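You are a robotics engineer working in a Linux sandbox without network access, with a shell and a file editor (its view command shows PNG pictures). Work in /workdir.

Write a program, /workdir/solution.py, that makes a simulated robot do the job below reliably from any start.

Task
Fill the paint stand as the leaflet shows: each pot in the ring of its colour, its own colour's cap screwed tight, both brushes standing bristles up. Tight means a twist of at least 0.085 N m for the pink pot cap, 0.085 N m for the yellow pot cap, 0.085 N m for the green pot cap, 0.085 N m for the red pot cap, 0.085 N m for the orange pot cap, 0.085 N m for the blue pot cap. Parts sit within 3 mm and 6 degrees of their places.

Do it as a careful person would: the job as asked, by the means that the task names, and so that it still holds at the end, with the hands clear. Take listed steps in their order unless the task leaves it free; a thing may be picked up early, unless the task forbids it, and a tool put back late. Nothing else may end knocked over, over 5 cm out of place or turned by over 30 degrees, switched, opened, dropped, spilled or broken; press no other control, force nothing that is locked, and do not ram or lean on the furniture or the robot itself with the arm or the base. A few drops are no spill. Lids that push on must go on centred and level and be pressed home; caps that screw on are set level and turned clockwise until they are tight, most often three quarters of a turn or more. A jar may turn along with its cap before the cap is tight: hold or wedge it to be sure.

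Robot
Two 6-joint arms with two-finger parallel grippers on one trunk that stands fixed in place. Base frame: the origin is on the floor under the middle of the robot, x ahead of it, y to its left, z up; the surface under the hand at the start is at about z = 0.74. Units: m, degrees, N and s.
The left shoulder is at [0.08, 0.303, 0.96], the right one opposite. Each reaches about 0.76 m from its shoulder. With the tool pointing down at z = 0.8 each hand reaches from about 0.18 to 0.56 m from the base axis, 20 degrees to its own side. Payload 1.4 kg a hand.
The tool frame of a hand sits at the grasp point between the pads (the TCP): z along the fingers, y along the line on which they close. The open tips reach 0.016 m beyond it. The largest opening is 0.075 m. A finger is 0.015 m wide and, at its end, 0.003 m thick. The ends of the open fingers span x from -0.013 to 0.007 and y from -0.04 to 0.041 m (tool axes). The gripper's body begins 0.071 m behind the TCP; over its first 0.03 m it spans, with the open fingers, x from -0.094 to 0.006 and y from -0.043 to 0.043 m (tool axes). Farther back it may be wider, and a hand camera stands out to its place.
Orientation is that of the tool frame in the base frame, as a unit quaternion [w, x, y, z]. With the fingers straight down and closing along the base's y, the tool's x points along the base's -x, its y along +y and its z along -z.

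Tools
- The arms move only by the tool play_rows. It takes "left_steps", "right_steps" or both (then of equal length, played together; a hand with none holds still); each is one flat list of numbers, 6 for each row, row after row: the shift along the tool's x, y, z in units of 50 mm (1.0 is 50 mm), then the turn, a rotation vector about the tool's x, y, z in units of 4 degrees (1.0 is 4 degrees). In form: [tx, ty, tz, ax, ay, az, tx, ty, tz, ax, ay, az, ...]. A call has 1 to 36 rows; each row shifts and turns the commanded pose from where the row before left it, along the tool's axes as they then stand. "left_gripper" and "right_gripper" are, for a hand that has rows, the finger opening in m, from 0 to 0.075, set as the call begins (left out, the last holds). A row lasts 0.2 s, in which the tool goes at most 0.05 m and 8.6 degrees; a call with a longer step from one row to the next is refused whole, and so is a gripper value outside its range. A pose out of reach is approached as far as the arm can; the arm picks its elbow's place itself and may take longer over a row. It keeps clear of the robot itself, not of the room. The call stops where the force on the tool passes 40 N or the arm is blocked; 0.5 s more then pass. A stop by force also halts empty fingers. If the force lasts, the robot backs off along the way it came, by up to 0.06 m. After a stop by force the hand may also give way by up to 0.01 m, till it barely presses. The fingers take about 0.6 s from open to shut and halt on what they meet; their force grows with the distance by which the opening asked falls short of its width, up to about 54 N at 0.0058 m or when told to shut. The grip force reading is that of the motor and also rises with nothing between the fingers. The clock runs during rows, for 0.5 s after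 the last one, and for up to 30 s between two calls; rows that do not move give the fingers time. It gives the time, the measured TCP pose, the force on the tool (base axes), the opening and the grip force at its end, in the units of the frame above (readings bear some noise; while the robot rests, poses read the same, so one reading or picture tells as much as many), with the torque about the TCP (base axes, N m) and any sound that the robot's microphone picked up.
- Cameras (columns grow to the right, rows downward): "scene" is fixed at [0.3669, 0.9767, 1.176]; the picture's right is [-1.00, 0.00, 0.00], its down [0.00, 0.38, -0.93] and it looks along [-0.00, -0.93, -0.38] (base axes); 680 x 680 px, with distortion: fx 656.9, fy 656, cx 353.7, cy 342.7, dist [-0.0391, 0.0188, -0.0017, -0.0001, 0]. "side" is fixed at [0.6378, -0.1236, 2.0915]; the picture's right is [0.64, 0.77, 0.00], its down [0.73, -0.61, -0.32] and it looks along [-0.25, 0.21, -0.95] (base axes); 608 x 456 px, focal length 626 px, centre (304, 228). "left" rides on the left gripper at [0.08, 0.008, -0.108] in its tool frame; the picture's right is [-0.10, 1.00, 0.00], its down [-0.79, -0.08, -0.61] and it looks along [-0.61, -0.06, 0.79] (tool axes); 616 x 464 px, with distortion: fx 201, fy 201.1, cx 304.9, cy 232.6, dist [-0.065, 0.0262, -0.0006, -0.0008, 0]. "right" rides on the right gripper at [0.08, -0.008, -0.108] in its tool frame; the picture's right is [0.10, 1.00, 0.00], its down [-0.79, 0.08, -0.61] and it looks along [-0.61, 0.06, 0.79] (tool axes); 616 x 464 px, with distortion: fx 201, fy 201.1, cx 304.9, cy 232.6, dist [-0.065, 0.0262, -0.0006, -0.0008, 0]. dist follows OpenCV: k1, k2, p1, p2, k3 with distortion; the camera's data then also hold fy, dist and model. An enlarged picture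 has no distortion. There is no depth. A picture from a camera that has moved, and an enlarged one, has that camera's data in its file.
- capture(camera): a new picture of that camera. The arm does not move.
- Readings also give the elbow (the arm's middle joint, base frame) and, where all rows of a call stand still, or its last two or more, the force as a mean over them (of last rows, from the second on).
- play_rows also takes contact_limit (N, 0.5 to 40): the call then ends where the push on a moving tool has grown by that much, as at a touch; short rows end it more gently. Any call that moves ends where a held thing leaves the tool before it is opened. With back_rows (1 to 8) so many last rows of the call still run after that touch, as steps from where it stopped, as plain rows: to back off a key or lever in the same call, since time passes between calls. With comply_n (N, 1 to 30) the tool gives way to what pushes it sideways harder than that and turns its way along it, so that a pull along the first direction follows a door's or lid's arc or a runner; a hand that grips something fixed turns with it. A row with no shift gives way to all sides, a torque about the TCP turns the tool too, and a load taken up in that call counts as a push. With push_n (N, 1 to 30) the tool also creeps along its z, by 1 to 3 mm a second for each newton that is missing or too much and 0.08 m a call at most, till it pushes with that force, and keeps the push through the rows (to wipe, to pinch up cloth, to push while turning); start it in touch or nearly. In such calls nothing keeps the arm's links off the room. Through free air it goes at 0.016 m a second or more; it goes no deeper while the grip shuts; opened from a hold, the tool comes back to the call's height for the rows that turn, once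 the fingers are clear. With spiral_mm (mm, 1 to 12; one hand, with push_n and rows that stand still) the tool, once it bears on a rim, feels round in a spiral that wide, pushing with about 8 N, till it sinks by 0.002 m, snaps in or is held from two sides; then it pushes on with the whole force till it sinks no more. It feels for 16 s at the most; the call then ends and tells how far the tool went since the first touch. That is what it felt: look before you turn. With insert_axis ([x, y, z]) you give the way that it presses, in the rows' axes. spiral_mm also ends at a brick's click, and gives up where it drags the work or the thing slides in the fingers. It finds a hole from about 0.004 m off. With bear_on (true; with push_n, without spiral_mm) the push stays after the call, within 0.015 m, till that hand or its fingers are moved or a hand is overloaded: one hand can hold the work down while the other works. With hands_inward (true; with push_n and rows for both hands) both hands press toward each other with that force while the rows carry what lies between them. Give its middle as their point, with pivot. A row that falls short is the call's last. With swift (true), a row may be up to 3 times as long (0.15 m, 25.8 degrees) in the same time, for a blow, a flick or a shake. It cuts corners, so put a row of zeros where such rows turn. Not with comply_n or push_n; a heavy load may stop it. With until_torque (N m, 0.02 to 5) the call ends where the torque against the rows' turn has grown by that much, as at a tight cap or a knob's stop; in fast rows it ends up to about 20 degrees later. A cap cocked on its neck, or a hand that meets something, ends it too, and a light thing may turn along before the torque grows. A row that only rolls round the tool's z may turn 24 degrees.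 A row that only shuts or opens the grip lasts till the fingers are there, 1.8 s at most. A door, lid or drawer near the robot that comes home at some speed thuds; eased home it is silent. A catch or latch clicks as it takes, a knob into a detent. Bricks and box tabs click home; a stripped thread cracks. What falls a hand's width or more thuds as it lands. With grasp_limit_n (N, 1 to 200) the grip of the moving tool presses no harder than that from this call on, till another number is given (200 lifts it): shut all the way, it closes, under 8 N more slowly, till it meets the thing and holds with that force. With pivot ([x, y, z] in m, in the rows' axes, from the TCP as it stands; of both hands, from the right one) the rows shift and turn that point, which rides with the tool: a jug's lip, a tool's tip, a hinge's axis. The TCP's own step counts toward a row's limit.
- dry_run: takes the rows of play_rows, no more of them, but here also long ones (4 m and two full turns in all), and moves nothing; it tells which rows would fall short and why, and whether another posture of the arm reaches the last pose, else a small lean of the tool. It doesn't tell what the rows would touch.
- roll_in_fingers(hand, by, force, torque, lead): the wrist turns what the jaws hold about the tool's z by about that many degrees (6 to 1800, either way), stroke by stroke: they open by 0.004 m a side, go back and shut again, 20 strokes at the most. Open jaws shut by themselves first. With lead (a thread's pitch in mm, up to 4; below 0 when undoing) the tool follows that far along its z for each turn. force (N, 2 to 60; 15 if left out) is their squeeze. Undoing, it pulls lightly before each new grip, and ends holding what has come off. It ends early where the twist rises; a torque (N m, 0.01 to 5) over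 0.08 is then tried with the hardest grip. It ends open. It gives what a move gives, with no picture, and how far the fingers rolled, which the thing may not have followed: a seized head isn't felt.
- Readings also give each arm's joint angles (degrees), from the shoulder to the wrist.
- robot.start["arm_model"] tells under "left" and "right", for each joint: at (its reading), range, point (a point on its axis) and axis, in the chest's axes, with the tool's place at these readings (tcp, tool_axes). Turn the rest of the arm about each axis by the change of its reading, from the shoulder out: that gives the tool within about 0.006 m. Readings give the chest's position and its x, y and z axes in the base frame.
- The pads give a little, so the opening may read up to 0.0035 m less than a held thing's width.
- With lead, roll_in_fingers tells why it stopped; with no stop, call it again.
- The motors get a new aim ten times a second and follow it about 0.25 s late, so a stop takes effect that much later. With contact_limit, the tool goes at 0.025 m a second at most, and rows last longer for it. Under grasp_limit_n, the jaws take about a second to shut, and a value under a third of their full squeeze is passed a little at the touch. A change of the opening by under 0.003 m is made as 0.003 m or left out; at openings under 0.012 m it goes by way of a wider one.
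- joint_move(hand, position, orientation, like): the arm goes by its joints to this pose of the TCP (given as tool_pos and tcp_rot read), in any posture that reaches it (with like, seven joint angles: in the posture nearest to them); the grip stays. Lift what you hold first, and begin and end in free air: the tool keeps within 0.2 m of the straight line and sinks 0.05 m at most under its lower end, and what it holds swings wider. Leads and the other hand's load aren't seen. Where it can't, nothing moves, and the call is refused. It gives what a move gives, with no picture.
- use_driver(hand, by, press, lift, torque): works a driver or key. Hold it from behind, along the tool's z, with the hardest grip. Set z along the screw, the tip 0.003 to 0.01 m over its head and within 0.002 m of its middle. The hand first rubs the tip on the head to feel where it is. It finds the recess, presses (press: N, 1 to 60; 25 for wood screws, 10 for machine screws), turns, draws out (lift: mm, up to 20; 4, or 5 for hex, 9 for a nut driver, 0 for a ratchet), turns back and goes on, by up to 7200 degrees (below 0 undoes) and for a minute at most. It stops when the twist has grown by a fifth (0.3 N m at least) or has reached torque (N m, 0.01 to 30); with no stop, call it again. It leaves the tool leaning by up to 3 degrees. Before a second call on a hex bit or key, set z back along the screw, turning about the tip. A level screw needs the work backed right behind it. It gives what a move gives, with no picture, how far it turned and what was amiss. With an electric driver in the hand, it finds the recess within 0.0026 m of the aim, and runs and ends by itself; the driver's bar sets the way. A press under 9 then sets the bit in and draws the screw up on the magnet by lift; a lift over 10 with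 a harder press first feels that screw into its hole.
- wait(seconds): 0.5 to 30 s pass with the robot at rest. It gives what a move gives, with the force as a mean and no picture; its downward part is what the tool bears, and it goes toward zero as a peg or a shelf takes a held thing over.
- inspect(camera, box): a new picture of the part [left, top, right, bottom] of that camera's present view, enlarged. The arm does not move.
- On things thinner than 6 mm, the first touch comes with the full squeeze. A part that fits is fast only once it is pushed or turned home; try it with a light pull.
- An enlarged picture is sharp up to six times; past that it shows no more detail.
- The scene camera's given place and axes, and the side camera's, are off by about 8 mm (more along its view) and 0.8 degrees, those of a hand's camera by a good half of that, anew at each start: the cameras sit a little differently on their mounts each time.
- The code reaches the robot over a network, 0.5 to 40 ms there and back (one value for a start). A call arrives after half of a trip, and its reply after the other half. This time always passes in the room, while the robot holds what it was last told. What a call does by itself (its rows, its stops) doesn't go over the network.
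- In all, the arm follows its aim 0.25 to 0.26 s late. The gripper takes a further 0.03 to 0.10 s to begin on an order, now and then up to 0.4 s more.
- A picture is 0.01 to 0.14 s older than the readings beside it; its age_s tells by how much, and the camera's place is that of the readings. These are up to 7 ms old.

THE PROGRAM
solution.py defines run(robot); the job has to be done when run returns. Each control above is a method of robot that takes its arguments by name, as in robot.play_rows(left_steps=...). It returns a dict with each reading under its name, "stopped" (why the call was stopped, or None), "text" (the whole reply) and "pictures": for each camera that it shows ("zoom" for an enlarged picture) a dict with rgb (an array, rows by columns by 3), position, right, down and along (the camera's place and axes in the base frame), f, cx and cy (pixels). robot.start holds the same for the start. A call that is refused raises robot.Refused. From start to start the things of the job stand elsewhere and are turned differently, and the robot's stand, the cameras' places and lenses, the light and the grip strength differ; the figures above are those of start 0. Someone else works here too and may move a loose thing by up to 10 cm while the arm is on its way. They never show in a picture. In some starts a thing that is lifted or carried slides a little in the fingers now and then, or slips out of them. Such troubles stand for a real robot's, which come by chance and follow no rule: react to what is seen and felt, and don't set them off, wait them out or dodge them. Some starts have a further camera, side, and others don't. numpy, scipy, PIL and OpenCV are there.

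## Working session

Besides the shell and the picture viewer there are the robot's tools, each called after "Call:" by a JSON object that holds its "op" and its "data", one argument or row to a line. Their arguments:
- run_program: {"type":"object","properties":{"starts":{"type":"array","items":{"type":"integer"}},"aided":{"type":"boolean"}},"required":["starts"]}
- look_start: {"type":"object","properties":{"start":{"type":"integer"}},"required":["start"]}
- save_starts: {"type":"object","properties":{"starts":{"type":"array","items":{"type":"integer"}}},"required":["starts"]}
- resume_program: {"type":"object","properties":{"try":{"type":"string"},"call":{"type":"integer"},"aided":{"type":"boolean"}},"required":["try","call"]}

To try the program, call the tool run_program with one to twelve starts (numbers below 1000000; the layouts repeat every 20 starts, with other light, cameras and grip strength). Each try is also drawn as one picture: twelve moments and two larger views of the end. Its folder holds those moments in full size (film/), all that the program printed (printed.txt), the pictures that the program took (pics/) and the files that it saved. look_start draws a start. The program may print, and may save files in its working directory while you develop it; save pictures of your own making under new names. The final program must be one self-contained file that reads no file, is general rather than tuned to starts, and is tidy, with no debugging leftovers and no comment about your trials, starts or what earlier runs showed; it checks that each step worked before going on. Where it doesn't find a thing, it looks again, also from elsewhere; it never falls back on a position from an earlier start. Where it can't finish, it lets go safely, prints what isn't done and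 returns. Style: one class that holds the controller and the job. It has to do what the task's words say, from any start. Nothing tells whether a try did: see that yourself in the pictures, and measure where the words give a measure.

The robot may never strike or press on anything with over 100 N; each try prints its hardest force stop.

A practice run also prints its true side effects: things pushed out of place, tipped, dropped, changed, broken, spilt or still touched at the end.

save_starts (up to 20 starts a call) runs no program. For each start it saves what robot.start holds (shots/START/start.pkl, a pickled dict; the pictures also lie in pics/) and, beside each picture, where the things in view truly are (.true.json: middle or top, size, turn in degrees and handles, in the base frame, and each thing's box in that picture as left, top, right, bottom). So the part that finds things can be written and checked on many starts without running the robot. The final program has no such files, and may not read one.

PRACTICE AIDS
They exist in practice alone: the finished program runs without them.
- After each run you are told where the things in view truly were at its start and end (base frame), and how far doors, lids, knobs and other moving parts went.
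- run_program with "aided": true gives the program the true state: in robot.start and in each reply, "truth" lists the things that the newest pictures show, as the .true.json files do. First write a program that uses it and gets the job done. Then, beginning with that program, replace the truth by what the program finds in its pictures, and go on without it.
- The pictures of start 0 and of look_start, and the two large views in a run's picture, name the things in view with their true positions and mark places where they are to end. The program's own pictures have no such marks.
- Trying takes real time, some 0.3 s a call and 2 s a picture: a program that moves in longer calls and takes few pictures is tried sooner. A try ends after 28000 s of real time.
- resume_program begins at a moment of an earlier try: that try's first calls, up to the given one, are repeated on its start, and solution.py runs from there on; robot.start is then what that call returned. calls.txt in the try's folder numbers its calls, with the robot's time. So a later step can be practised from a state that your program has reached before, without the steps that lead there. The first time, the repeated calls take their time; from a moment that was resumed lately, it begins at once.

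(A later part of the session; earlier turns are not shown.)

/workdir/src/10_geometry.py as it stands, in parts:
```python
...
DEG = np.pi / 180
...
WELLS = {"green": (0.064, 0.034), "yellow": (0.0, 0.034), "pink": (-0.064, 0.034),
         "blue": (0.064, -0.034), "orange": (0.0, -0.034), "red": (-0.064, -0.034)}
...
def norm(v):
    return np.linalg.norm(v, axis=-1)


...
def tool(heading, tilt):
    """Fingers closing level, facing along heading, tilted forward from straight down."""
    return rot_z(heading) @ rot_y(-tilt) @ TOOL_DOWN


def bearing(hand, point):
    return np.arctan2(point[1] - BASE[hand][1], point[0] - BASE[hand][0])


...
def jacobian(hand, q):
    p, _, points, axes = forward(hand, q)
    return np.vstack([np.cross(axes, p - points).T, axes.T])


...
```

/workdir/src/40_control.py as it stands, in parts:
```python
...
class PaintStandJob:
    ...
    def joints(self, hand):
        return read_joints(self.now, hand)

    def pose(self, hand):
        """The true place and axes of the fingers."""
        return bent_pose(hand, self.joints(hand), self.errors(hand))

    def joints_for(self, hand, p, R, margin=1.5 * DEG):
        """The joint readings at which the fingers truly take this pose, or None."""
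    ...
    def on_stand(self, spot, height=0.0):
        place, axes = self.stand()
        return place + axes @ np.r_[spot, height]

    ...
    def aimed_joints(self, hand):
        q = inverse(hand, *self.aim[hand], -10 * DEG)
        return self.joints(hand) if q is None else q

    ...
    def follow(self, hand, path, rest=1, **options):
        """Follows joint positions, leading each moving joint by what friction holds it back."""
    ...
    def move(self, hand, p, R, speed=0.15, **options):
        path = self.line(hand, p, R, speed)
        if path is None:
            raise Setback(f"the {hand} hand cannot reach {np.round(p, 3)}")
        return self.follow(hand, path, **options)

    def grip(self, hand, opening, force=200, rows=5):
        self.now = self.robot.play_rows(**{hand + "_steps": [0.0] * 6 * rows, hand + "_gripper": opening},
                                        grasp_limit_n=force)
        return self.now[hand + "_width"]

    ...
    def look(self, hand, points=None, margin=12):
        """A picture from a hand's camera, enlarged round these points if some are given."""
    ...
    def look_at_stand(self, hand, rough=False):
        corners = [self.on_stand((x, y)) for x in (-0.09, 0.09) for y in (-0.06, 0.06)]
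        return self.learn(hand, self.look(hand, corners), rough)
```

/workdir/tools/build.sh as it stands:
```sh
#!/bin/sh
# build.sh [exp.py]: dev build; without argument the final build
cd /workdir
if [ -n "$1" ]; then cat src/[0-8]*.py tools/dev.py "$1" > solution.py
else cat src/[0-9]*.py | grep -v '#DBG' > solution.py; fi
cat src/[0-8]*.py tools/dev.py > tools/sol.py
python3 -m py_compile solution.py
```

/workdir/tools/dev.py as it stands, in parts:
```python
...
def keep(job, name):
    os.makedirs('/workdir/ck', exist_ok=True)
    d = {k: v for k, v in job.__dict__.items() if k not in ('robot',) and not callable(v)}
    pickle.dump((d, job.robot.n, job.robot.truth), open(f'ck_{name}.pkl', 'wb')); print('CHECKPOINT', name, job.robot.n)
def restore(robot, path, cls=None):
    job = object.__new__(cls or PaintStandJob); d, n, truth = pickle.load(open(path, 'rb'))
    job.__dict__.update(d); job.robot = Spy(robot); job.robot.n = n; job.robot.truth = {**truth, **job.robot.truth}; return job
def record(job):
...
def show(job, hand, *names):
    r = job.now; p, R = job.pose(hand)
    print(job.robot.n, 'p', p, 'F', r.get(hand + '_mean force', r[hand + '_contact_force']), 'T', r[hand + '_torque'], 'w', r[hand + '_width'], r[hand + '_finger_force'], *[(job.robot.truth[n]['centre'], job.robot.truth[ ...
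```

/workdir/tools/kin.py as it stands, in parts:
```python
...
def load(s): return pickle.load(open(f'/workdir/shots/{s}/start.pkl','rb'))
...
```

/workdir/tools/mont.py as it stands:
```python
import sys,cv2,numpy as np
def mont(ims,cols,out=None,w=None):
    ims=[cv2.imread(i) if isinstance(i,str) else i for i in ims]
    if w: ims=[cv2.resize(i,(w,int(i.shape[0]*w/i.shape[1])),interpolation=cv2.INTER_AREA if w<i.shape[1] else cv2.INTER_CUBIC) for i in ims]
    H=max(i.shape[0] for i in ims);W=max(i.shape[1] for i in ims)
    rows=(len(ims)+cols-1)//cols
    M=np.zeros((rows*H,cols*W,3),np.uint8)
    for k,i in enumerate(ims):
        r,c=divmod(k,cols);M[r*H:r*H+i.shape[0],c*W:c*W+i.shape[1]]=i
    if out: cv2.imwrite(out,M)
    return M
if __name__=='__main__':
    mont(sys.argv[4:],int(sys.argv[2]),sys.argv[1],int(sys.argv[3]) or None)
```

```bash
cd /workdir; grep -v "^1[2-9][0-9] p" runs/005_start0/printed.txt | cut -c1-165 | head -75; cd runs/005_start0; ls pics/*.png | tail -32 | tr '\n' ' '; tail -3 calls.txt
```

```text
TIPS left [-6.338  -1.9437 -0.9355] [-0.65 -0.19 -0.38  0.31  0.08  0.01 -0.03 -0.12  0.07  0.1   0.1  -0.16 -0.04  0.18]
TIPS right [ 2.9649  4.6045 -5.2919] [-0.02  0.03 -0.01  0.1   0.03 -0.6  -0.01  0.21  0.02 -0.28  0.08  0.04 -0.09 -0.22]
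(np.float32(4.407168), array([0.4025, 0.15  , 1.7453])) (np.float32(3.1983192), array([0.3825, 0.14  , 1.6755]))
LEARN left [ 2.42 -1.61  1.28] [ 4.9 -9.5 -4.9] 3.6 [ 0.387  0.136 97.044]
LEARN left [0.06 0.39 0.92] [-0.2 -0.2  3.3] 7.3 [ 0.3869  0.1359 97.0295]
LEARN left [-0.12 -0.15 -0.09] [-0.1  0.7  1.7] 1.4 [ 0.3869  0.1359 97.0549]
LEARN left [ 0.01 -0.07 -0.06] [ 0.2 -2.3 -0.3] 6.8 [ 0.3867  0.1359 97.1126]
LEARN left [0.1  0.08 0.34] [-1.4  1.  -0.4] 11.3 [ 0.3866  0.1359 97.3074]
LEARN right [ 0.55 -0.42 -0.64] [-3.5 -5.2  0. ] 0.3 [ 0.3866  0.1359 97.3081]
LEARN right [ 0.23  0.28 -0.09] [ 2.  -0.4  0.4] 2.9 [ 0.3867  0.136  97.3135]
LEARN right [0.35 0.05 0.09] [ 0.6 -0.3 -0.3] 0.8 [ 0.3866  0.136  97.2893]
LEARN right [-0.02  0.41 -0.11] [ 2.1  0.3 -0.2] 10.0 [ 0.3867  0.136  97.3046]
LEARN right [-0.24 -0.45  0.04] [-2.9  0.8 -0.7] 10.4 [ 0.3866  0.1359 97.1996]
CHECKPOINT cal 42
49 p [0.3733 0.3719 0.7825] F [0.2, 0.6, 1.6] T [-0.01, 0.02, -0.04] w 0.0549 0.1 ([0.373, 0.372, 0.763], 10.0, 0)
50 p [0.3703 0.3715 0.7796] F [-0.14, 0.37, 0.41] T [0.01, -0.01, -0.04] w 0.0308 27.3 ([0.373, 0.365, 0.763], 9.0, 0)
52 p [0.3725 0.3717 0.8394] F [-2.4, -1.0, -2.0] T [0.02, -0.05, 0.06] w 0.0308 27.3 ([0.376, 0.365, 0.822], 9.0, 1)
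4.85 times; it has an f, cx and cy of its own
LEARN left [-0.07  0.09 -0.23] [0.3 1.8 0. ] 5.4 [ 0.3866  0.136  97.1216]
LEARN left [ 0.22  0.12 -0.13] [ 0.3  0.  -0.5] 2.8 [ 0.3865  0.1361 97.1032]
57 p [0.3448 0.1963 0.8184] F [-0.2, 0.5, 1.6] T [-0.01, 0.07, -0.01] w 0.0308 26.1 ([0.345, 0.197, 0.801], -16.0, 0)
well [0.3449 0.1954 0.774 ] [-0.1071 -1.6411 -0.    ]
60 p [0.3437 0.1949 0.8166] F [-0.4, 0.4, 0.9] T [0.02, 0.01, 0.01] w 0.0308 26.3 ([0.343, 0.195, 0.799], -16.0, 0)
well [0.3449 0.1954 0.774 ] [ 1.8929  0.3589 -0.    ]
63 p [0.3448 0.1954 0.8139] F [1.1, 0.2, 0.8] T [0.0, 0.05, -0.03] w 0.0308 26.3 ([0.344, 0.195, 0.796], -16.0, 0)
well [0.3449 0.1954 0.774 ] [ 0.8929  0.3589 -0.    ]
66 p [0.3443 0.196  0.812 ] F [-0.7, 0.7, 1.4] T [-0.01, 0.05, 0.02] w 0.0308 26.5 ([0.343, 0.196, 0.795], -16.0, 0)
67 p [0.3456 0.1956 0.8097] F [-1.59, 0.37, 0.32] T [0.01, 0.01, 0.02] w 0.0308 26.6 ([0.345, 0.195, 0.792], -16.0, 0)
68 p [0.3452 0.1959 0.8071] F [1.18, -0.66, 1.18] T [0.01, 0.03, -0.03] w 0.0308 26.5 ([0.344, 0.195, 0.79], -16.0, 1)
69 p [0.3468 0.1947 0.8042] F [-2.09, 1.03, 1.29] T [0.01, 0.02, 0.0] w 0.0308 26.7 ([0.346, 0.195, 0.787], -16.0, 1)
70 p [0.3458 0.1958 0.8005] F [-1.93, 0.62, 0.82] T [-0.01, 0.03, -0.01] w 0.0308 27.0 ([0.345, 0.195, 0.783], -16.0, 1)
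71 p [0.3456 0.1954 0.7969] F [0.8, 0.33, 1.39] T [-0.01, 0.06, 0.0] w 0.0308 26.4 ([0.345, 0.195, 0.779], -16.0, 1)
72 p [0.3462 0.1952 0.7964] F [-0.04, -0.39, 2.5] T [0.03, 0.04, 0.01] w 0.0308 26.4 ([0.345, 0.195, 0.779], -16.0, 0)
73 p [0.3458 0.1951 0.7959] F [2.0, -0.87, 5.72] T [0.06, 0.02, 0.0] w 0.0308 26.5 ([0.345, 0.195, 0.779], -16.0, 1)
74 p [0.3461 0.1954 0.7958] F [-1.83, 0.02, 7.09] T [0.02, 0.07, 0.02] w 0.0308 27.1 ([0.345, 0.195, 0.779], -16.0, 1)
75 p [0.346  0.195  0.7956] F [-0.29, 0.49, 8.74] T [0.02, 0.2, 0.04] w 0.0308 26.8 ([0.345, 0.195, 0.779], -16.0, 1)
76 p [0.3446 0.1956 0.7889] F [0.18, -0.04, 4.59] T [-0.03, 0.08, 0.05] w 0.0497 0.1 ([0.345, 0.195, 0.779], -16.0, 0)
LEARN left [0.06 0.07 0.09] [-0.6  0.4  0.6] 3.1 [ 0.3865  0.1361 97.1095]
79 p [0.3445 0.1958 0.8721] F [0.3, 0.2, -1.3] T [0.02, -0.03, 0.0] w 0.0497 0.0 ([0.345, 0.195, 0.779], -16.0, 0)
86 p [0.3105 0.4643 0.7807] F [-0.2, 0.5, 1.3] T [0.02, 0.05, -0.01] w 0.0546 0.0 ([0.312, 0.465, 0.763], -138.0, 0)
87 p [0.3116 0.4645 0.7801] F [-0.13, 0.61, 1.14] T [0.02, 0.05, 0.0] w 0.0262 26.5 ([0.308, 0.456, 0.763], -144.0, 0)
89 p [0.3107 0.4637 0.84  ] F [0.1, -0.7, -1.8] T [-0.02, -0.01, 0.0] w 0.0262 26.0 ([0.308, 0.457, 0.822], -144.0, 0)
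LEARN left [ 0.02 -0.02 -0.15] [ 1.4 -1.1 -0.8] 9.1 [ 0.3864  0.1361 97.1507]
LEARN left [ 0.15 -0.17  0.11] [-0.2 -1.1 -0.7] 3.7 [ 0.3864  0.1361 97.1434]
93 p [0.3502 0.1339 0.816 ] F [0.4, -0.9, 1.1] T [0.03, 0.01, 0.01] w 0.0262 26.0 ([0.342, 0.138, 0.799], -150.0, 1)
well [0.3526 0.1319 0.774 ] [10.627  -6.1101 -0.    ]
96 p [0.3583 0.1284 0.8142] F [-0.3, -0.6, 0.3] T [0.06, 0.03, -0.02] w 0.0262 26.5 ([0.35, 0.134, 0.797], -150.0, 2)
well [0.3526 0.1319 0.774 ] [ 2.627  -2.1101 -0.    ]
99 p [0.3597 0.1273 0.8112] F [0.1, 0.3, 1.8] T [0.05, 0.07, -0.01] w 0.0262 25.6 ([0.351, 0.133, 0.794], -150.0, 1)
well [0.3526 0.1319 0.774 ] [ 1.627  -1.1101 -0.    ]
102 p [0.3594 0.1274 0.8086] F [-0.1, 0.3, 1.3] T [0.03, 0.0, -0.01] w 0.0262 26.0 ([0.351, 0.133, 0.792], -150.0, 1)
103 p [0.3606 0.127  0.8063] F [-3.48, 2.17, 0.96] T [-0.03, -0.01, -0.02] w 0.0262 26.0 ([0.352, 0.132, 0.79], -150.0, 1)
104 p [0.3602 0.1266 0.8044] F [-0.76, 1.28, 2.15] T [0.03, 0.03, -0.04] w 0.0262 26.8 ([0.352, 0.132, 0.788], -150.0, 1)
105 p [0.3609 0.1263 0.8001] F [-2.42, 1.97, 1.19] T [0.02, 0.05, -0.02] w 0.0262 25.6 ([0.353, 0.132, 0.783], -150.0, 1)
106 p [0.3609 0.1264 0.798 ] F [-1.02, 0.96, 2.29] T [-0.01, 0.05, -0.02] w 0.0262 26.1 ([0.353, 0.132, 0.781], -150.0, 1)
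107 p [0.3612 0.1264 0.7961] F [-2.5, 1.77, 2.37] T [-0.01, 0.06, -0.02] w 0.0262 25.7 ([0.353, 0.132, 0.779], -150.0, 1)
108 p [0.3621 0.1259 0.7956] F [-1.03, 0.76, 6.37] T [0.0, 0.15, -0.04] w 0.0262 26.9 ([0.354, 0.131, 0.779], -150.0, 1)
109 p [0.3625 0.1256 0.7954] F [-1.94, 1.75, 9.53] T [0.08, 0.21, -0.03] w 0.0262 25.9 ([0.354, 0.131, 0.779], -150.0, 1)
110 p [0.3626 0.1259 0.7951] F [-3.6, 2.53, 13.89] T [0.08, 0.24, -0.02] w 0.0262 26.4 ([0.354, 0.131, 0.779], -150.0, 1)
111 p [0.3623 0.1252 0.7948] F [-4.43, 3.17, 15.57] T [0.11, 0.35, -0.03] w 0.0262 25.2 ([0.354, 0.131, 0.779], -150.0, 1)
112 p [0.3657 0.1239 0.7906] F [-1.83, 1.63, 9.42] T [0.0, 0.19, -0.03] w 0.05 0.1 ([0.354, 0.131, 0.779], -150.0, 0)
LEARN left [-0.07  0.03  0.04] [ 1.  -0.7  0.1] 3.7 [ 0.3863  0.1362 97.1243]
115 p [0.3602 0.1279 0.8706] F [-0.8, 0.3, -2.1] T [0.03, -0.04, 0.02] w 0.05 0.1 ([0.354, 0.131, 0.779], -150.0, 0)
LEARN left [ 0.39  0.03 -0.19] [-0.8  0.2  0.9] 13.1 [ 0.3861  0.1363 97.1668]
LEARN left [ 0.47 -0.17  0.01] [-2.5 -0.1  0.2] 21.0 [ 0.3858  0.1364 97.2275]
well [0.4115 0.2041 0.774 ] [ 3.4725  1.1441 -0.    ]
well [0.4115 0.2041 0.774 ] [-0.5275  2.1441 -0.    ]
well [0.4115 0.2041 0.774 ] [-0.5275  0.1441 -0.    ]
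LEARN left [ 0.25 -0.05 -0.01] [-1.6  0.1  1.2] 13.8 [ 0.3856  0.1364 97.2583]
CHECKPOINT pots 149
CHECKPOINT cap 159
pics/065_zoom.png pics/067_zoom.png pics/071_zoom.png pics/074_zoom.png pics/077_zoom.png pics/091_zoom.png pics/093_zoom.png pics/097_zoom.png pics/099_zoom.png pics/101_zoom.png pics/105_zoom.png pics/107_zoom.png pics/110_zoom.png pics/113_zoom.png pics/116_zoom.png pics/120_zoom.png pics/133_zoom.png pics/135_zoom.png pics/139_zoom.png pics/141_zoom.png pics/143_zoom.png pics/147_zoom.png pics/149_zoom.png pics/151_zoom.png pics/154_zoom.png pics/158_zoom.png pics/170_zoom.png pics/172_zoom.png pics/177_zoom.png pics/179_zoom.png pics/181_zoom.png pics/185_zoom.png 157 186.2 s play_rows
158 188.6 s play_rows
159 188.6 s inspect
```

```bash
cd /workdir
cat > tools/vw.py <<'E'
import sys,pickle,glob,cv2
sys.path.insert(0,'/workdir/tools')
from mont import mont
# vw.py RUN cols width n n n...
run=sys.argv[1];ims=[]
for n in sys.argv[4:]:
    d=pickle.load(open(f'/workdir/runs/{run}/views/{int(n):04d}.pkl','rb'));im=d['view']['rgb'][...,::-1].copy()
    cv2.putText(im,n,(5,30),0,1,(255,255,255),2);ims.append(im)
mont(ims,int(sys.argv[2]),'/workdir/v/a.png',int(sys.argv[3]) or None)
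E
ls runs/005_start0/views | tr '\n' ' ' | sed 's/.pkl//g'; python3 tools/vw.py 005_start0 4 420 45 47 52 56 77 82 89 92 113 155 159 152; cp runs/005_start0/pics/067_zoom.png v/b.png
```

```text
0003 0005 0007 0009 0012 0014 0016 0018 0019 0020 0022 0024 0026 0028 0030 0033 0035 0037 0039 0041 0045 0047 0049 0052 0055 0057 0060 0063 0066 0077 0079 0082 0084 0086 0089 0091 0093 0096 0099 0102 0113 0115 0118 0120 0122 0125 0127 0129 0132 0135 0146 0148 0152 0154 0156 0159 Traceback (most recent call last):
  File "/workdir/tools/vw.py", line 7, in <module>
    d=pickle.load(open(f'/workdir/runs/{run}/views/{int(n):04d}.pkl','rb'));im=d['view']['rgb'][...,::-1].copy()
                  ~~~~^^^^^^^^^^^^^^^^^^^^^^^^^^^^^^^^^^^^^^^^^^^^^^^^^^^^
FileNotFoundError: [Errno 2] No such file or directory: '/workdir/runs/005_start0/views/0056.pkl'
```

View /workdir/v/a.png

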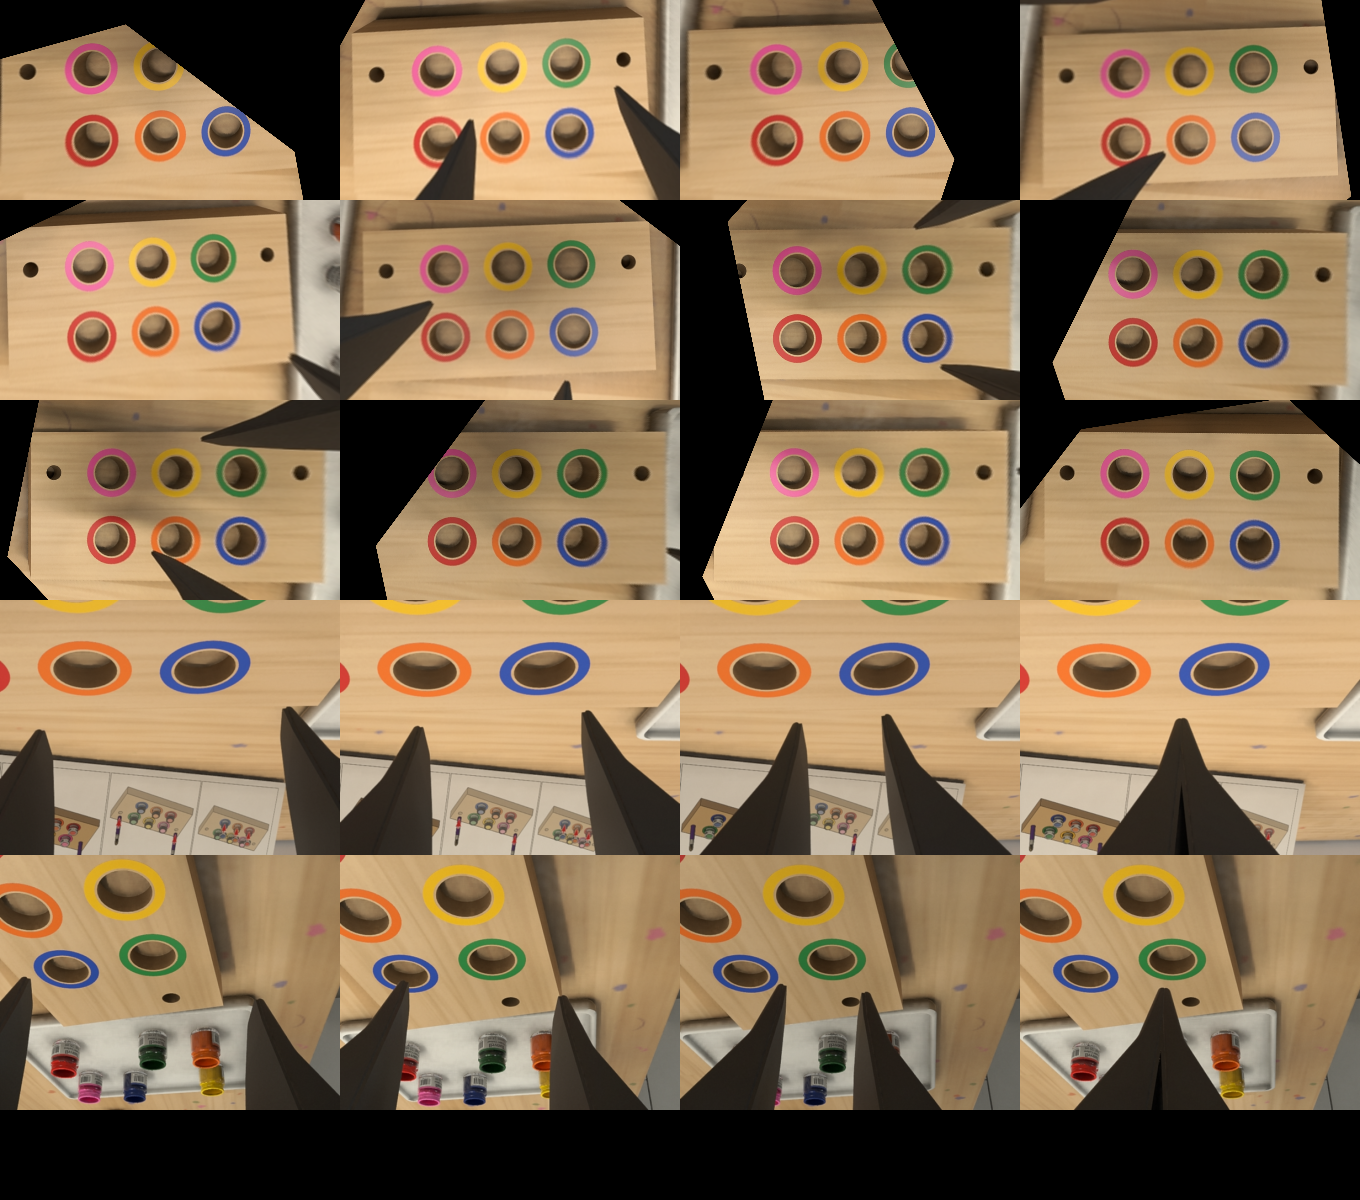

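```bash
cd /workdir; python3 tools/vw.py 005_start0 4 400 47 52 57 77 84 89 93 113 152 154 159 148 && python3 - <<'E'
import cv2
a=cv2.imread('/workdir/v/a.png');b=cv2.resize(cv2.imread('/workdir/runs/005_start0/pics/067_zoom.png'),(301,301));a[-301:,-400:-99]=b;cv2.imwrite('/workdir/v/a.png',a)
E
```

```text
(no output)
```

View /workdir/v/a.png

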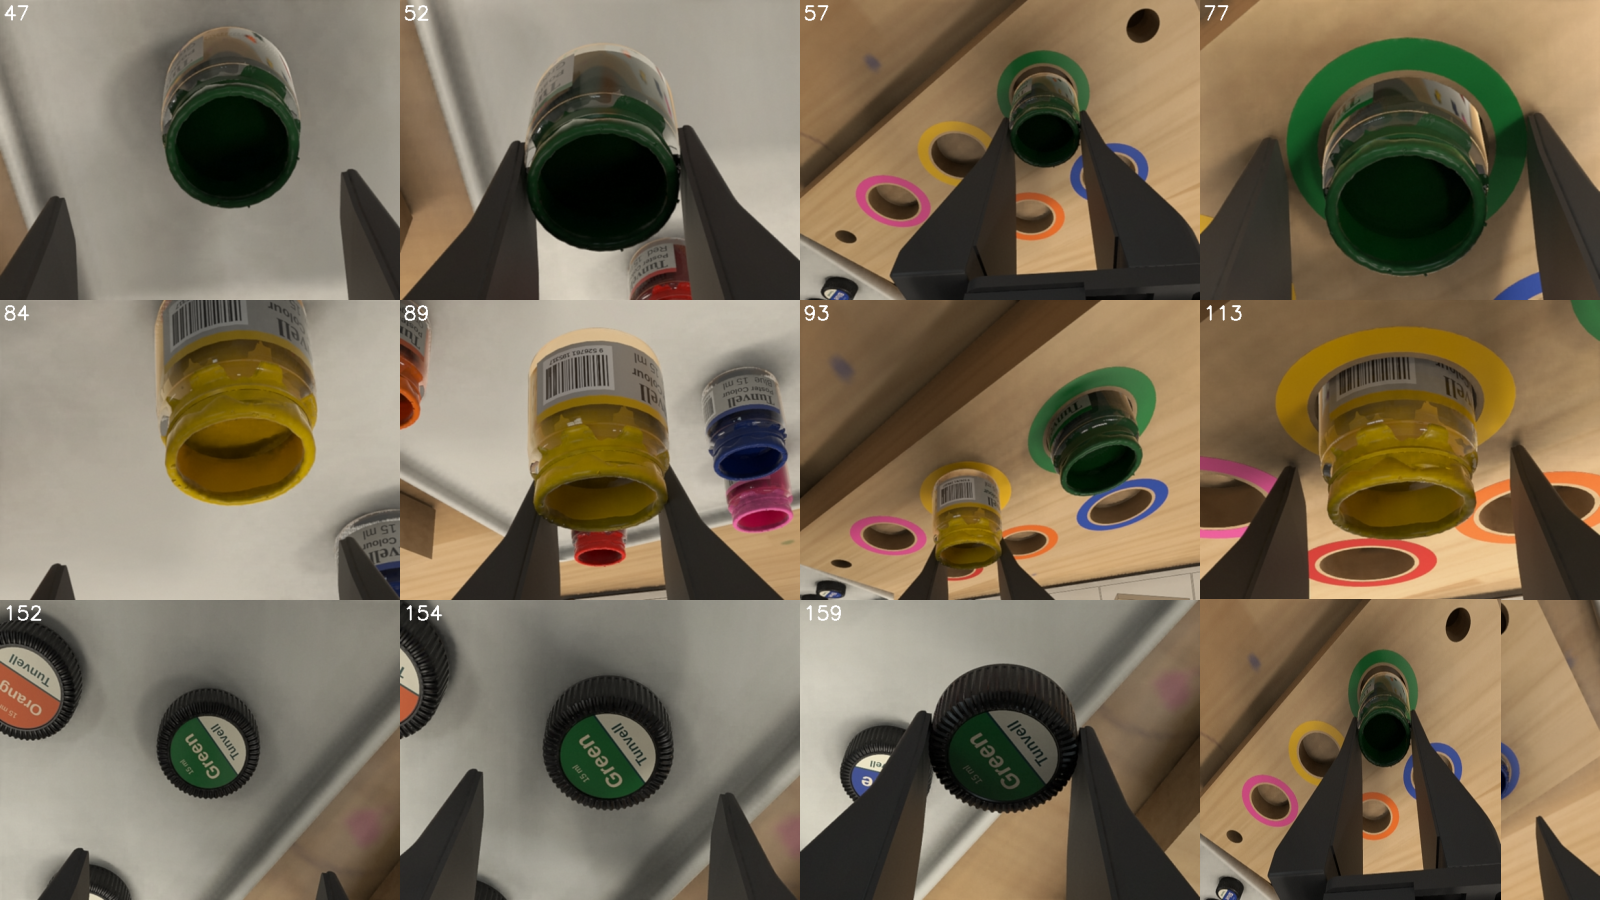

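```bash
cd /workdir; cp runs/005_start0/ck_pots.pkl ck/s0_pots.pkl; cat > exp/e2.py <<'E'
PAD = np.array([-.001, 0, .011])
def lagtau(j, h):
    q = j.joints(h); r = j.now
    return (j.aimed_joints(h) - q) / DEG, jacobian(h, q).T @ np.r_[r.get(h + '_mean force', r[h + '_contact_force']), r[h + '_torque']]
def zoom(j, cam, P, size):
    c = j.scene[cam]; X = np.array(P) - c['position']; u = c['f'] * np.array([X @ c['right'], X @ c['down']]) / (X @ c['along']) + [c['cx'], c['cy']]
    return j.robot.inspect(camera=cam, box=[int(v) for v in (*(u - size), *(u + size))])
def run(robot):
    j = restore(robot, '/workdir/ck/s0_pots.pkl'); record(j); T = j.robot.truth
    j.scene = pickle.load(open('/workdir/shots/0/start.pkl', 'rb'))['pictures']
    h = 'right'; n = 'green pot cap'; pot = 'green paint pot'; c = np.array(T[n]['centre']); tilt = 28 * DEG; R = tool(30 * DEG, tilt); j.tag = n
    zoom(j, 'scene', j.pose('left')[0] + [0.02, 0, .02], 70)
    g = c + [0, 0, .004] - R @ PAD
    j.move(h, g + [0, 0, .08], R); j.grip(h, .05); j.look(h, [c], 40); j.move(h, g + [0, 0, .03], R, .05); j.look(h, [c], 40)
    j.move(h, g, R, .03); j.look(h, [c], 40); show(j, h, n); j.grip(h, 0, 30, 8); show(j, h, n)
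    j.move(h, g + [0, 0, .1], R, .05); j.look(h, [j.pose(h)[0] - [0, 0, .01]], 40); show(j, h, n)
    p, R = j.pose(h); held = R.T @ (T[n]['centre'] - p); print('held', held)
    w = j.on_stand(WELLS['green']); b = bearing(h, w); R = tool(b + 35 * DEG, tilt)
    j.move(h, w + [0, 0, .08] - R @ held, R); j.look_at_stand(h)
    tgt = w + [0, 0, .034] - R @ held
    for k in range(5):
        j.move(h, tgt + [0, 0, .012], R, .05); j.move(h, tgt, R, .03); p = j.pose(h)[0]; j.look(h, [p, p - [0, 0, .04]], 30); show(j, h, n, pot)
        d = (np.array(T[pot]['centre']) - T[n]['centre']) * [1, 1, 0]
        if norm(d) < .0005: break
        tgt = tgt + d * .8
    keep(j, 'over')
    for k in range(7):
        j.move(h, tgt - [0, 0, .003 * (k + 1)], R, .02, rest=2); show(j, h, n, pot); print('   ', *lagtau(j, h))
    zoom(j, 'scene', w + [0, 0, .02], 57); j.look(h, [p, p - [0, 0, .04]], 30)
    c = tgt - [0, 0, .021] + R @ held; c[2] += .006
    for s in range(7):
        for k in range(1, 3):
            R = tool(b + (35 - 35 * k) * DEG, tilt)
            j.follow(h, [j.joints_for(h, c - Rk @ held, Rk) for Rk in [tool(b + (70 - 35 * k - 5 * i) * DEG, tilt) for i in range(1, 8)]], rest=2)
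            show(j, h, n, pot)
        z = T[n]['centre'][2]; c2 = c * [1, 1, 0] + [0, 0, z]
        j.move(h, c2 - R @ held, R, .02); j.grip(h, .045); show(j, h, n, pot); j.look(h, [p, p - [0, 0, .04]], 30)
        j.follow(h, [j.joints_for(h, c2 - Rk @ held, Rk) for Rk in [tool(b + (-35 + 7 * i) * DEG, tilt) for i in range(1, 11)]], rest=1)
        j.grip(h, 0, 30, 8); c = c2 - [0, 0, .005]
    zoom(j, 'scene', w + [0, 0, .02], 57)
    pickle.dump(j.robot.log, open('log.pkl', 'wb'))
E
tools/build.sh exp/e2.py
```

```text
(no output)
```

Call:
{"op": "resume_program", "data": {
  "try": "005_start0",
  "call": 149,
  "aided": true
}}

```text
start 0: the program ran to its end; ended at 307 s after 84 calls; force stops 0; side effects: pot green is still touched; picture: runs/006_start0/film.png
truly, at the start (base frame, m): paint stand middle [0.387, 0.136, 0.757], turned 97.0 degrees; pink paint pot middle [0.472, 0.471, 0.763], turned -38.0 degrees; yellow paint pot middle [0.312, 0.465, 0.763], turned -138.0 degrees; green paint pot middle [0.373, 0.372, 0.763], turned 10.0 degrees; red paint pot middle [0.476, 0.381, 0.763], turned -13.0 degrees; orange paint pot middle [0.316, 0.375, 0.763], turned -113.0 degrees; blue paint pot middle [0.413, 0.476, 0.763], turned -74.0 degrees; chubby brush middle [0.356, -0.199, 0.762], turned -92.0 degrees; chubby brush middle [0.355, -0.245, 0.762], turned -92.0 degrees; pink pot cap middle [0.294, -0.148, 0.751], turned -132.0 degrees; yellow pot cap middle [0.446, -0.153, 0.751], turned -52.0 degrees; green pot cap middle [0.356, -0.096, 0.751], turned -112.0 degrees; red pot cap middle [0.28, -0.094, 0.751], turned -152.0 degrees; orange pot cap middle [0.37, -0.15, 0.751], turned -92.0 degrees; blue pot cap middle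 [0.432, -0.098, 0.751], turned -72.0 degrees; cap tray middle [0.361, -0.164, 0.75], turned -92.0 degrees
truly, at the end (base frame, m): paint stand middle [0.387, 0.136, 0.757], turned 97.0 degrees; pink paint pot middle [0.472, 0.471, 0.763], turned -38.0 degrees; yellow paint pot middle [0.354, 0.131, 0.779], turned -150.0 degrees; green paint pot middle [0.345, 0.195, 0.779], turned -72.0 degrees; red paint pot middle [0.476, 0.381, 0.763], turned -13.0 degrees; orange paint pot middle [0.316, 0.375, 0.763], turned -113.0 degrees; blue paint pot middle [0.413, 0.204, 0.779], turned -103.0 degrees; chubby brush middle [0.356, -0.199, 0.762], turned -92.0 degrees; chubby brush middle [0.355, -0.245, 0.762], turned -92.0 degrees; pink pot cap middle [0.294, -0.148, 0.751], turned -132.0 degrees; yellow pot cap middle [0.446, -0.153, 0.751], turned -52.0 degrees; green pot cap middle [0.382, 0.216, 0.78], turned -63.0 degrees; red pot cap middle [0.28, -0.094, 0.751], turned -152.0 degrees; orange pot cap middle [0.37, -0.15, 0.751], turned -92.0 degrees; blue pot cap middle [0.432, -0.098, 0.751], turned -72.0 degrees; pot tray middle [0.394, 0.423, 0.747], turned -88.0 degrees
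6, 0.779], -80.0, 1)
194 p [0.3372 0.1942 0.8115] F [-1.79, -4.18, -0.08] T [0.02, 0.01, 0.0] w 0.0448 0.1 ([0.379, 0.212, 0.78], -59.0, 180) ([0.345, 0.195, 0.779], -80.0, 0)
198 p [0.3407 0.1918 0.7918] F [3.35, 3.84, 1.41] T [-0.04, 0.06, 0.07] w 0.0308 25.7 ([0.382, 0.216, 0.78], -63.0, 180) ([0.347, 0.195, 0.779], -115.0, 0)
199 p [0.3371 0.1948 0.7917] F [-4.35, -10.54, 1.51] T [0.02, -0.01, 0.05] w 0.0308 25.6 ([0.382, 0.216, 0.78], -63.0, 180) ([0.345, 0.195, 0.779], -150.0, 0)
201 p [0.3361 0.1954 0.7919] F [-0.91, -3.24, 0.55] T [-0.04, -0.09, 0.08] w 0.0448 0.1 ([0.382, 0.216, 0.78], -63.0, 180) ([0.345, 0.195, 0.779], -150.0, 0)
205 p [0.3408 0.192  0.7923] F [2.12, 2.21, 1.4] T [-0.01, 0.05, 0.03] w 0.0308 26.9 ([0.382, 0.216, 0.78], -63.0, 180) ([0.347, 0.195, 0.779], 175.0, 1)
206 p [0.3381 0.1951 0.7921] F [-3.73, -9.91, 1.46] T [0.06, 0.01, 0.05] w 0.0308 26.8 ([0.382, 0.216, 0.78], -63.0, 180) ([0.346, 0.196, 0.779], 140.0, 0)
208 p [0.3376 0.1951 0.7929] F [-1.29, -3.54, -0.19] T [0.04, 0.02, -0.03] w 0.0448 0.1 ([0.382, 0.216, 0.78], -63.0, 180) ([0.345, 0.196, 0.779], 140.0, 0)
212 p [0.3388 0.1906 0.793 ] F [2.17, 3.09, 1.91] T [-0.03, 0.08, 0.06] w 0.0304 26.8 ([0.382, 0.216, 0.78], -63.0, 180) ([0.345, 0.195, 0.779], 105.0, 0)
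213 p [0.3371 0.1947 0.7928] F [-1.74, -5.6, 2.02] T [-0.05, 0.1, 0.09] w 0.0304 26.4 ([0.382, 0.216, 0.78], -63.0, 180) ([0.346, 0.196, 0.779], 70.0, 0)
215 p [0.3375 0.1947 0.7936] F [0.97, 1.07, 0.17] T [-0.04, 0.01, 0.03] w 0.0444 0.0 ([0.382, 0.216, 0.78], -63.0, 180) ([0.346, 0.196, 0.779], 70.0, 0)
219 p [0.3399 0.1905 0.7937] F [2.76, 3.53, 1.29] T [-0.06, 0.08, 0.07] w 0.0304 26.3 ([0.382, 0.216, 0.78], -63.0, 180) ([0.347, 0.195, 0.779], 35.0, 0)
220 p [0.3371 0.1944 0.7938] F [-3.75, -9.28, 2.1] T [0.02, 0.04, 0.04] w 0.0304 25.7 ([0.382, 0.216, 0.78], -63.0, 180) ([0.346, 0.196, 0.779], 0.0, 0)
222 p [0.337  0.1941 0.7942] F [1.54, 3.02, 0.04] T [-0.01, 0.02, 0.0] w 0.0451 0.0 ([0.382, 0.216, 0.78], -63.0, 180) ([0.346, 0.196, 0.779], 0.0, 0)
226 p [0.3395 0.1913 0.7917] F [1.62, 1.75, 0.96] T [0.06, 0.02, 0.08] w 0.0308 25.6 ([0.382, 0.216, 0.78], -63.0, 180) ([0.346, 0.196, 0.779], -35.0, 0)
227 p [0.3369 0.1948 0.7918] F [-3.93, -10.1, 1.07] T [0.13, -0.01, 0.02] w 0.0308 32.0 ([0.382, 0.216, 0.78], -63.0, 180) ([0.346, 0.196, 0.779], -71.0, 0)
229 p [0.3375 0.1947 0.7922] F [1.57, 2.67, 0.07] T [-0.02, 0.05, 0.0] w 0.0448 0.0 ([0.382, 0.216, 0.78], -63.0, 180) ([0.346, 0.196, 0.779], -71.0, 0)
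```

```bash
cd /workdir; sed 's/array//g' runs/006_start0/printed.txt | cut -c1-190 | head -36; cd runs/006_start0; ls views | tr '\n' ' ' | sed 's/.pkl//g'; ls pics/*.png | tr '\n' ' '; P=$(ls pics/*zoom.png); python3 /workdir/tools/mont.py /workdir/v/a.png 4 380 $(echo "$P" | sed -n '1p;4p;5p;9,13p')
```

```text
157 p [ 0.3495 -0.1001  0.764 ] F [-0.2, 0.6, 1.7] T [-0.03, 0.07, -0.02] w 0.05 0.1 ([0.356, -0.096, 0.751], -112.0, 0)
158 p [ 0.3493 -0.1011  0.7623] F [-1.36, -0.19, 1.07] T [0.01, -0.05, -0.05] w 0.0315 27.1 ([0.357, -0.097, 0.751], -112.0, 0)
160 p [ 0.3505 -0.0992  0.8635] F [0.3, -0.3, -1.8] T [0.03, -0.06, -0.01] w 0.0315 26.4 ([0.359, -0.095, 0.853], -112.0, 1)
held [-0.0034 -0.0006  0.0137]
LEARN right [ 0.09 -0.17 -0.01] [-0.3 -1.5 -1.8] 5.8 [ 0.3857  0.1365 97.2621]
165 p [0.3447 0.185  0.819 ] F [0.4, 0.2, 1.1] T [-0.07, 0.03, 0.01] w 0.0315 26.3 ([0.345, 0.192, 0.806], -47.0, 0) ([0.345, 0.195, 0.779], -16.0, 0)
168 p [0.3448 0.1882 0.8203] F [-1.0, -0.6, 2.1] T [-0.05, 0.06, -0.04] w 0.0315 27.0 ([0.346, 0.195, 0.808], -47.0, 0) ([0.345, 0.195, 0.779], -16.0, 0)
171 p [0.3422 0.1878 0.8168] F [3.2, 2.9, 2.3] T [-0.08, 0.0, 0.01] w 0.0315 26.6 ([0.344, 0.194, 0.804], -47.0, 0) ([0.345, 0.195, 0.779], -16.0, 0)
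174 p [0.3429 0.1886 0.8148] F [1.9, 3.6, 0.9] T [-0.07, 0.03, -0.03] w 0.0315 26.6 ([0.345, 0.195, 0.802], -47.0, 0) ([0.345, 0.195, 0.779], -17.0, 0)
CHECKPOINT over 174
175 p [0.3458 0.19   0.8171] F [-3.19, -4.03, 0.15] T [-0.03, -0.03, -0.02] w 0.0315 26.0 ([0.346, 0.198, 0.804], -47.0, 0) ([0.345, 0.195, 0.779], -16.0, 0)
    [-0.0765  0.3616  0.3354 -0.1785  0.2172  0.05  ] [ 0.3969  0.632   1.2766  1.199   0.0942 -0.1597]
176 p [0.345  0.1909 0.8157] F [1.91, 2.16, 1.63] T [-0.11, 0.1, 0.04] w 0.0315 26.4 ([0.347, 0.198, 0.803], -47.0, 0) ([0.345, 0.195, 0.779], -16.0, 0)
    [ 0.2127 -0.029   1.2669 -0.7749 -0.2481 -0.0049] [-0.2857 -1.147  -1.1013 -0.6245 -0.0254  0.0739]
177 p [0.3453 0.1911 0.8156] F [4.48, 5.18, 3.53] T [-0.16, 0.02, 0.02] w 0.0315 27.0 ([0.347, 0.198, 0.803], -47.0, 1) ([0.345, 0.195, 0.779], -16.0, 0)
    [ 0.0595  0.0428  1.5824 -1.1482  0.4226  0.0777] [-0.711  -2.7423 -2.7166 -1.6676 -0.2034  0.217 ]
178 p [0.3457 0.1909 0.8152] F [4.63, 6.37, 4.31] T [-0.17, 0.04, 0.01] w 0.0315 27.0 ([0.347, 0.198, 0.803], -47.0, 1) ([0.345, 0.196, 0.779], -16.0, 0)
    [ 0.0758  0.6131  1.5796 -1.3154  0.0525  0.1836] [-0.4511 -3.3068 -3.2316 -1.9524 -0.1028  0.2088]
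179 p [0.346  0.191  0.8149] F [4.81, 6.37, 6.74] T [-0.19, 0.08, -0.04] w 0.0315 26.2 ([0.347, 0.199, 0.803], -47.0, 1) ([0.345, 0.196, 0.779], -17.0, 0)
    [ 0.1111  1.1081  1.7536 -1.6162 -0.0515  0.2275] [-0.5885 -4.623  -3.9901 -2.094  -0.0689  0.1531]
180 p [0.3453 0.1923 0.8149] F [3.46, 3.87, 7.05] T [-0.21, 0.1, -0.05] w 0.0315 27.1 ([0.347, 0.199, 0.803], -47.0, 1) ([0.345, 0.196, 0.779], -17.0, 0)
    [ 0.2281  1.2497  2.0995 -1.9029 -0.088   0.354 ] [-0.6562 -4.3753 -3.3292 -1.4274 -0.0677  0.0657]
181 p [0.3469 0.1919 0.8146] F [4.13, 5.11, 6.88] T [-0.23, 0.06, 0.01] w 0.0315 26.5 ([0.347, 0.2, 0.803], -47.0, 1) ([0.345, 0.196, 0.779], -17.0, 0)
    [ 0.1534  1.6218  1.9601 -1.8986 -0.4949  0.0966] [-0.5632 -4.4879 -3.658  -1.755  -0.0835  0.1714]
184 p [0.3473 0.1935 0.8157] F [2.85, 1.97, 2.72] T [-0.11, 0.02, 0.06] w 0.0315 27.4 ([0.355, 0.199, 0.803], -82.0, 2) ([0.345, 0.196, 0.779], -17.0, 0)
185 p [0.3449 0.1985 0.8155] F [-3.2, -10.03, 1.94] T [0.0, -0.06, 0.05] w 0.0315 26.5 ([0.356, 0.201, 0.803], -117.0, 2) ([0.345, 0.196, 0.779], -17.0, 0)
187 p [0.3387 0.1967 0.8161] F [0.58, -0.68, 0.77] T [-0.01, -0.07, 0.01] w 0.0455 0.0 ([0.379, 0.212, 0.78], -59.0, 180) ([0.345, 0.196, 0.779], -17.0, 0)
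191 p [0.339  0.191  0.8111] F [3.18, 4.18, 0.71] T [-0.02, 0.07, 0.06] w 0.0266 26.4 ([0.379, 0.212, 0.78], -59.0, 180) ([0.345, 0.196, 0.779], -45.0, 1)
192 p [0.3361 0.1949 0.811 ] F [-4.73, -12.36, -0.11] T [0.03, -0.01, 0.05] w 0.0266 25.9 ([0.379, 0.212, 0.78], -59.0, 180) ([0.345, 0.196, 0.779], -80.0, 1)
194 p [0.3372 0.1942 0.8115] F [-1.79, -4.18, -0.08] T [0.02, 0.01, 0.0] w 0.0448 0.1 ([0.379, 0.212, 0.78], -59.0, 180) ([0.345, 0.195, 0.779], -80.0, 0)
198 p [0.3407 0.1918 0.7918] F [3.35, 3.84, 1.41] T [-0.04, 0.06, 0.07] w 0.0308 25.7 ([0.382, 0.216, 0.78], -63.0, 180) ([0.347, 0.195, 0.779], -115.0, 0)
199 p [0.3371 0.1948 0.7917] F [-4.35, -10.54, 1.51] T [0.02, -0.01, 0.05] w 0.0308 25.6 ([0.382, 0.216, 0.78], -63.0, 180) ([0.345, 0.195, 0.779], -150.0, 0)
201 p [0.3361 0.1954 0.7919] F [-0.91, -3.24, 0.55] T [-0.04, -0.09, 0.08] w 0.0448 0.1 ([0.382, 0.216, 0.78], -63.0, 180) ([0.345, 0.195, 0.779], -150.0, 0)
205 p [0.3408 0.192  0.7923] F [2.12, 2.21, 1.4] T [-0.01, 0.05, 0.03] w 0.0308 26.9 ([0.382, 0.216, 0.78], -63.0, 180) ([0.347, 0.195, 0.779], 175.0, 1)
206 p [0.3381 0.1951 0.7921] F [-3.73, -9.91, 1.46] T [0.06, 0.01, 0.05] w 0.0308 26.8 ([0.382, 0.216, 0.78], -63.0, 180) ([0.346, 0.196, 0.779], 140.0, 0)
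208 p [0.3376 0.1951 0.7929] F [-1.29, -3.54, -0.19] T [0.04, 0.02, -0.03] w 0.0448 0.1 ([0.382, 0.216, 0.78], -63.0, 180) ([0.345, 0.196, 0.779], 140.0, 0)
0153 0155 0157 0160 0162 0165 0168 0171 0174 0183 0188 0195 0202 0209 0216 0223 0230 pics/176_zoom.png pics/179_zoom.png pics/181_zoom.png pics/183_zoom.png pics/187_zoom.png pics/189_zoom.png pics/192_zoom.png pics/196_zoom.png pics/199_zoom.png pics/202_zoom.png pics/211_zoom.png pics/212_zoom.png pics/218_zoom.png pics/226_zoom.png pics/234_zoom.png pics/242_zoom.png pics/250_zoom.png pics/258_zoom.png pics/265_zoom.png pics/269_zoom.png 
```

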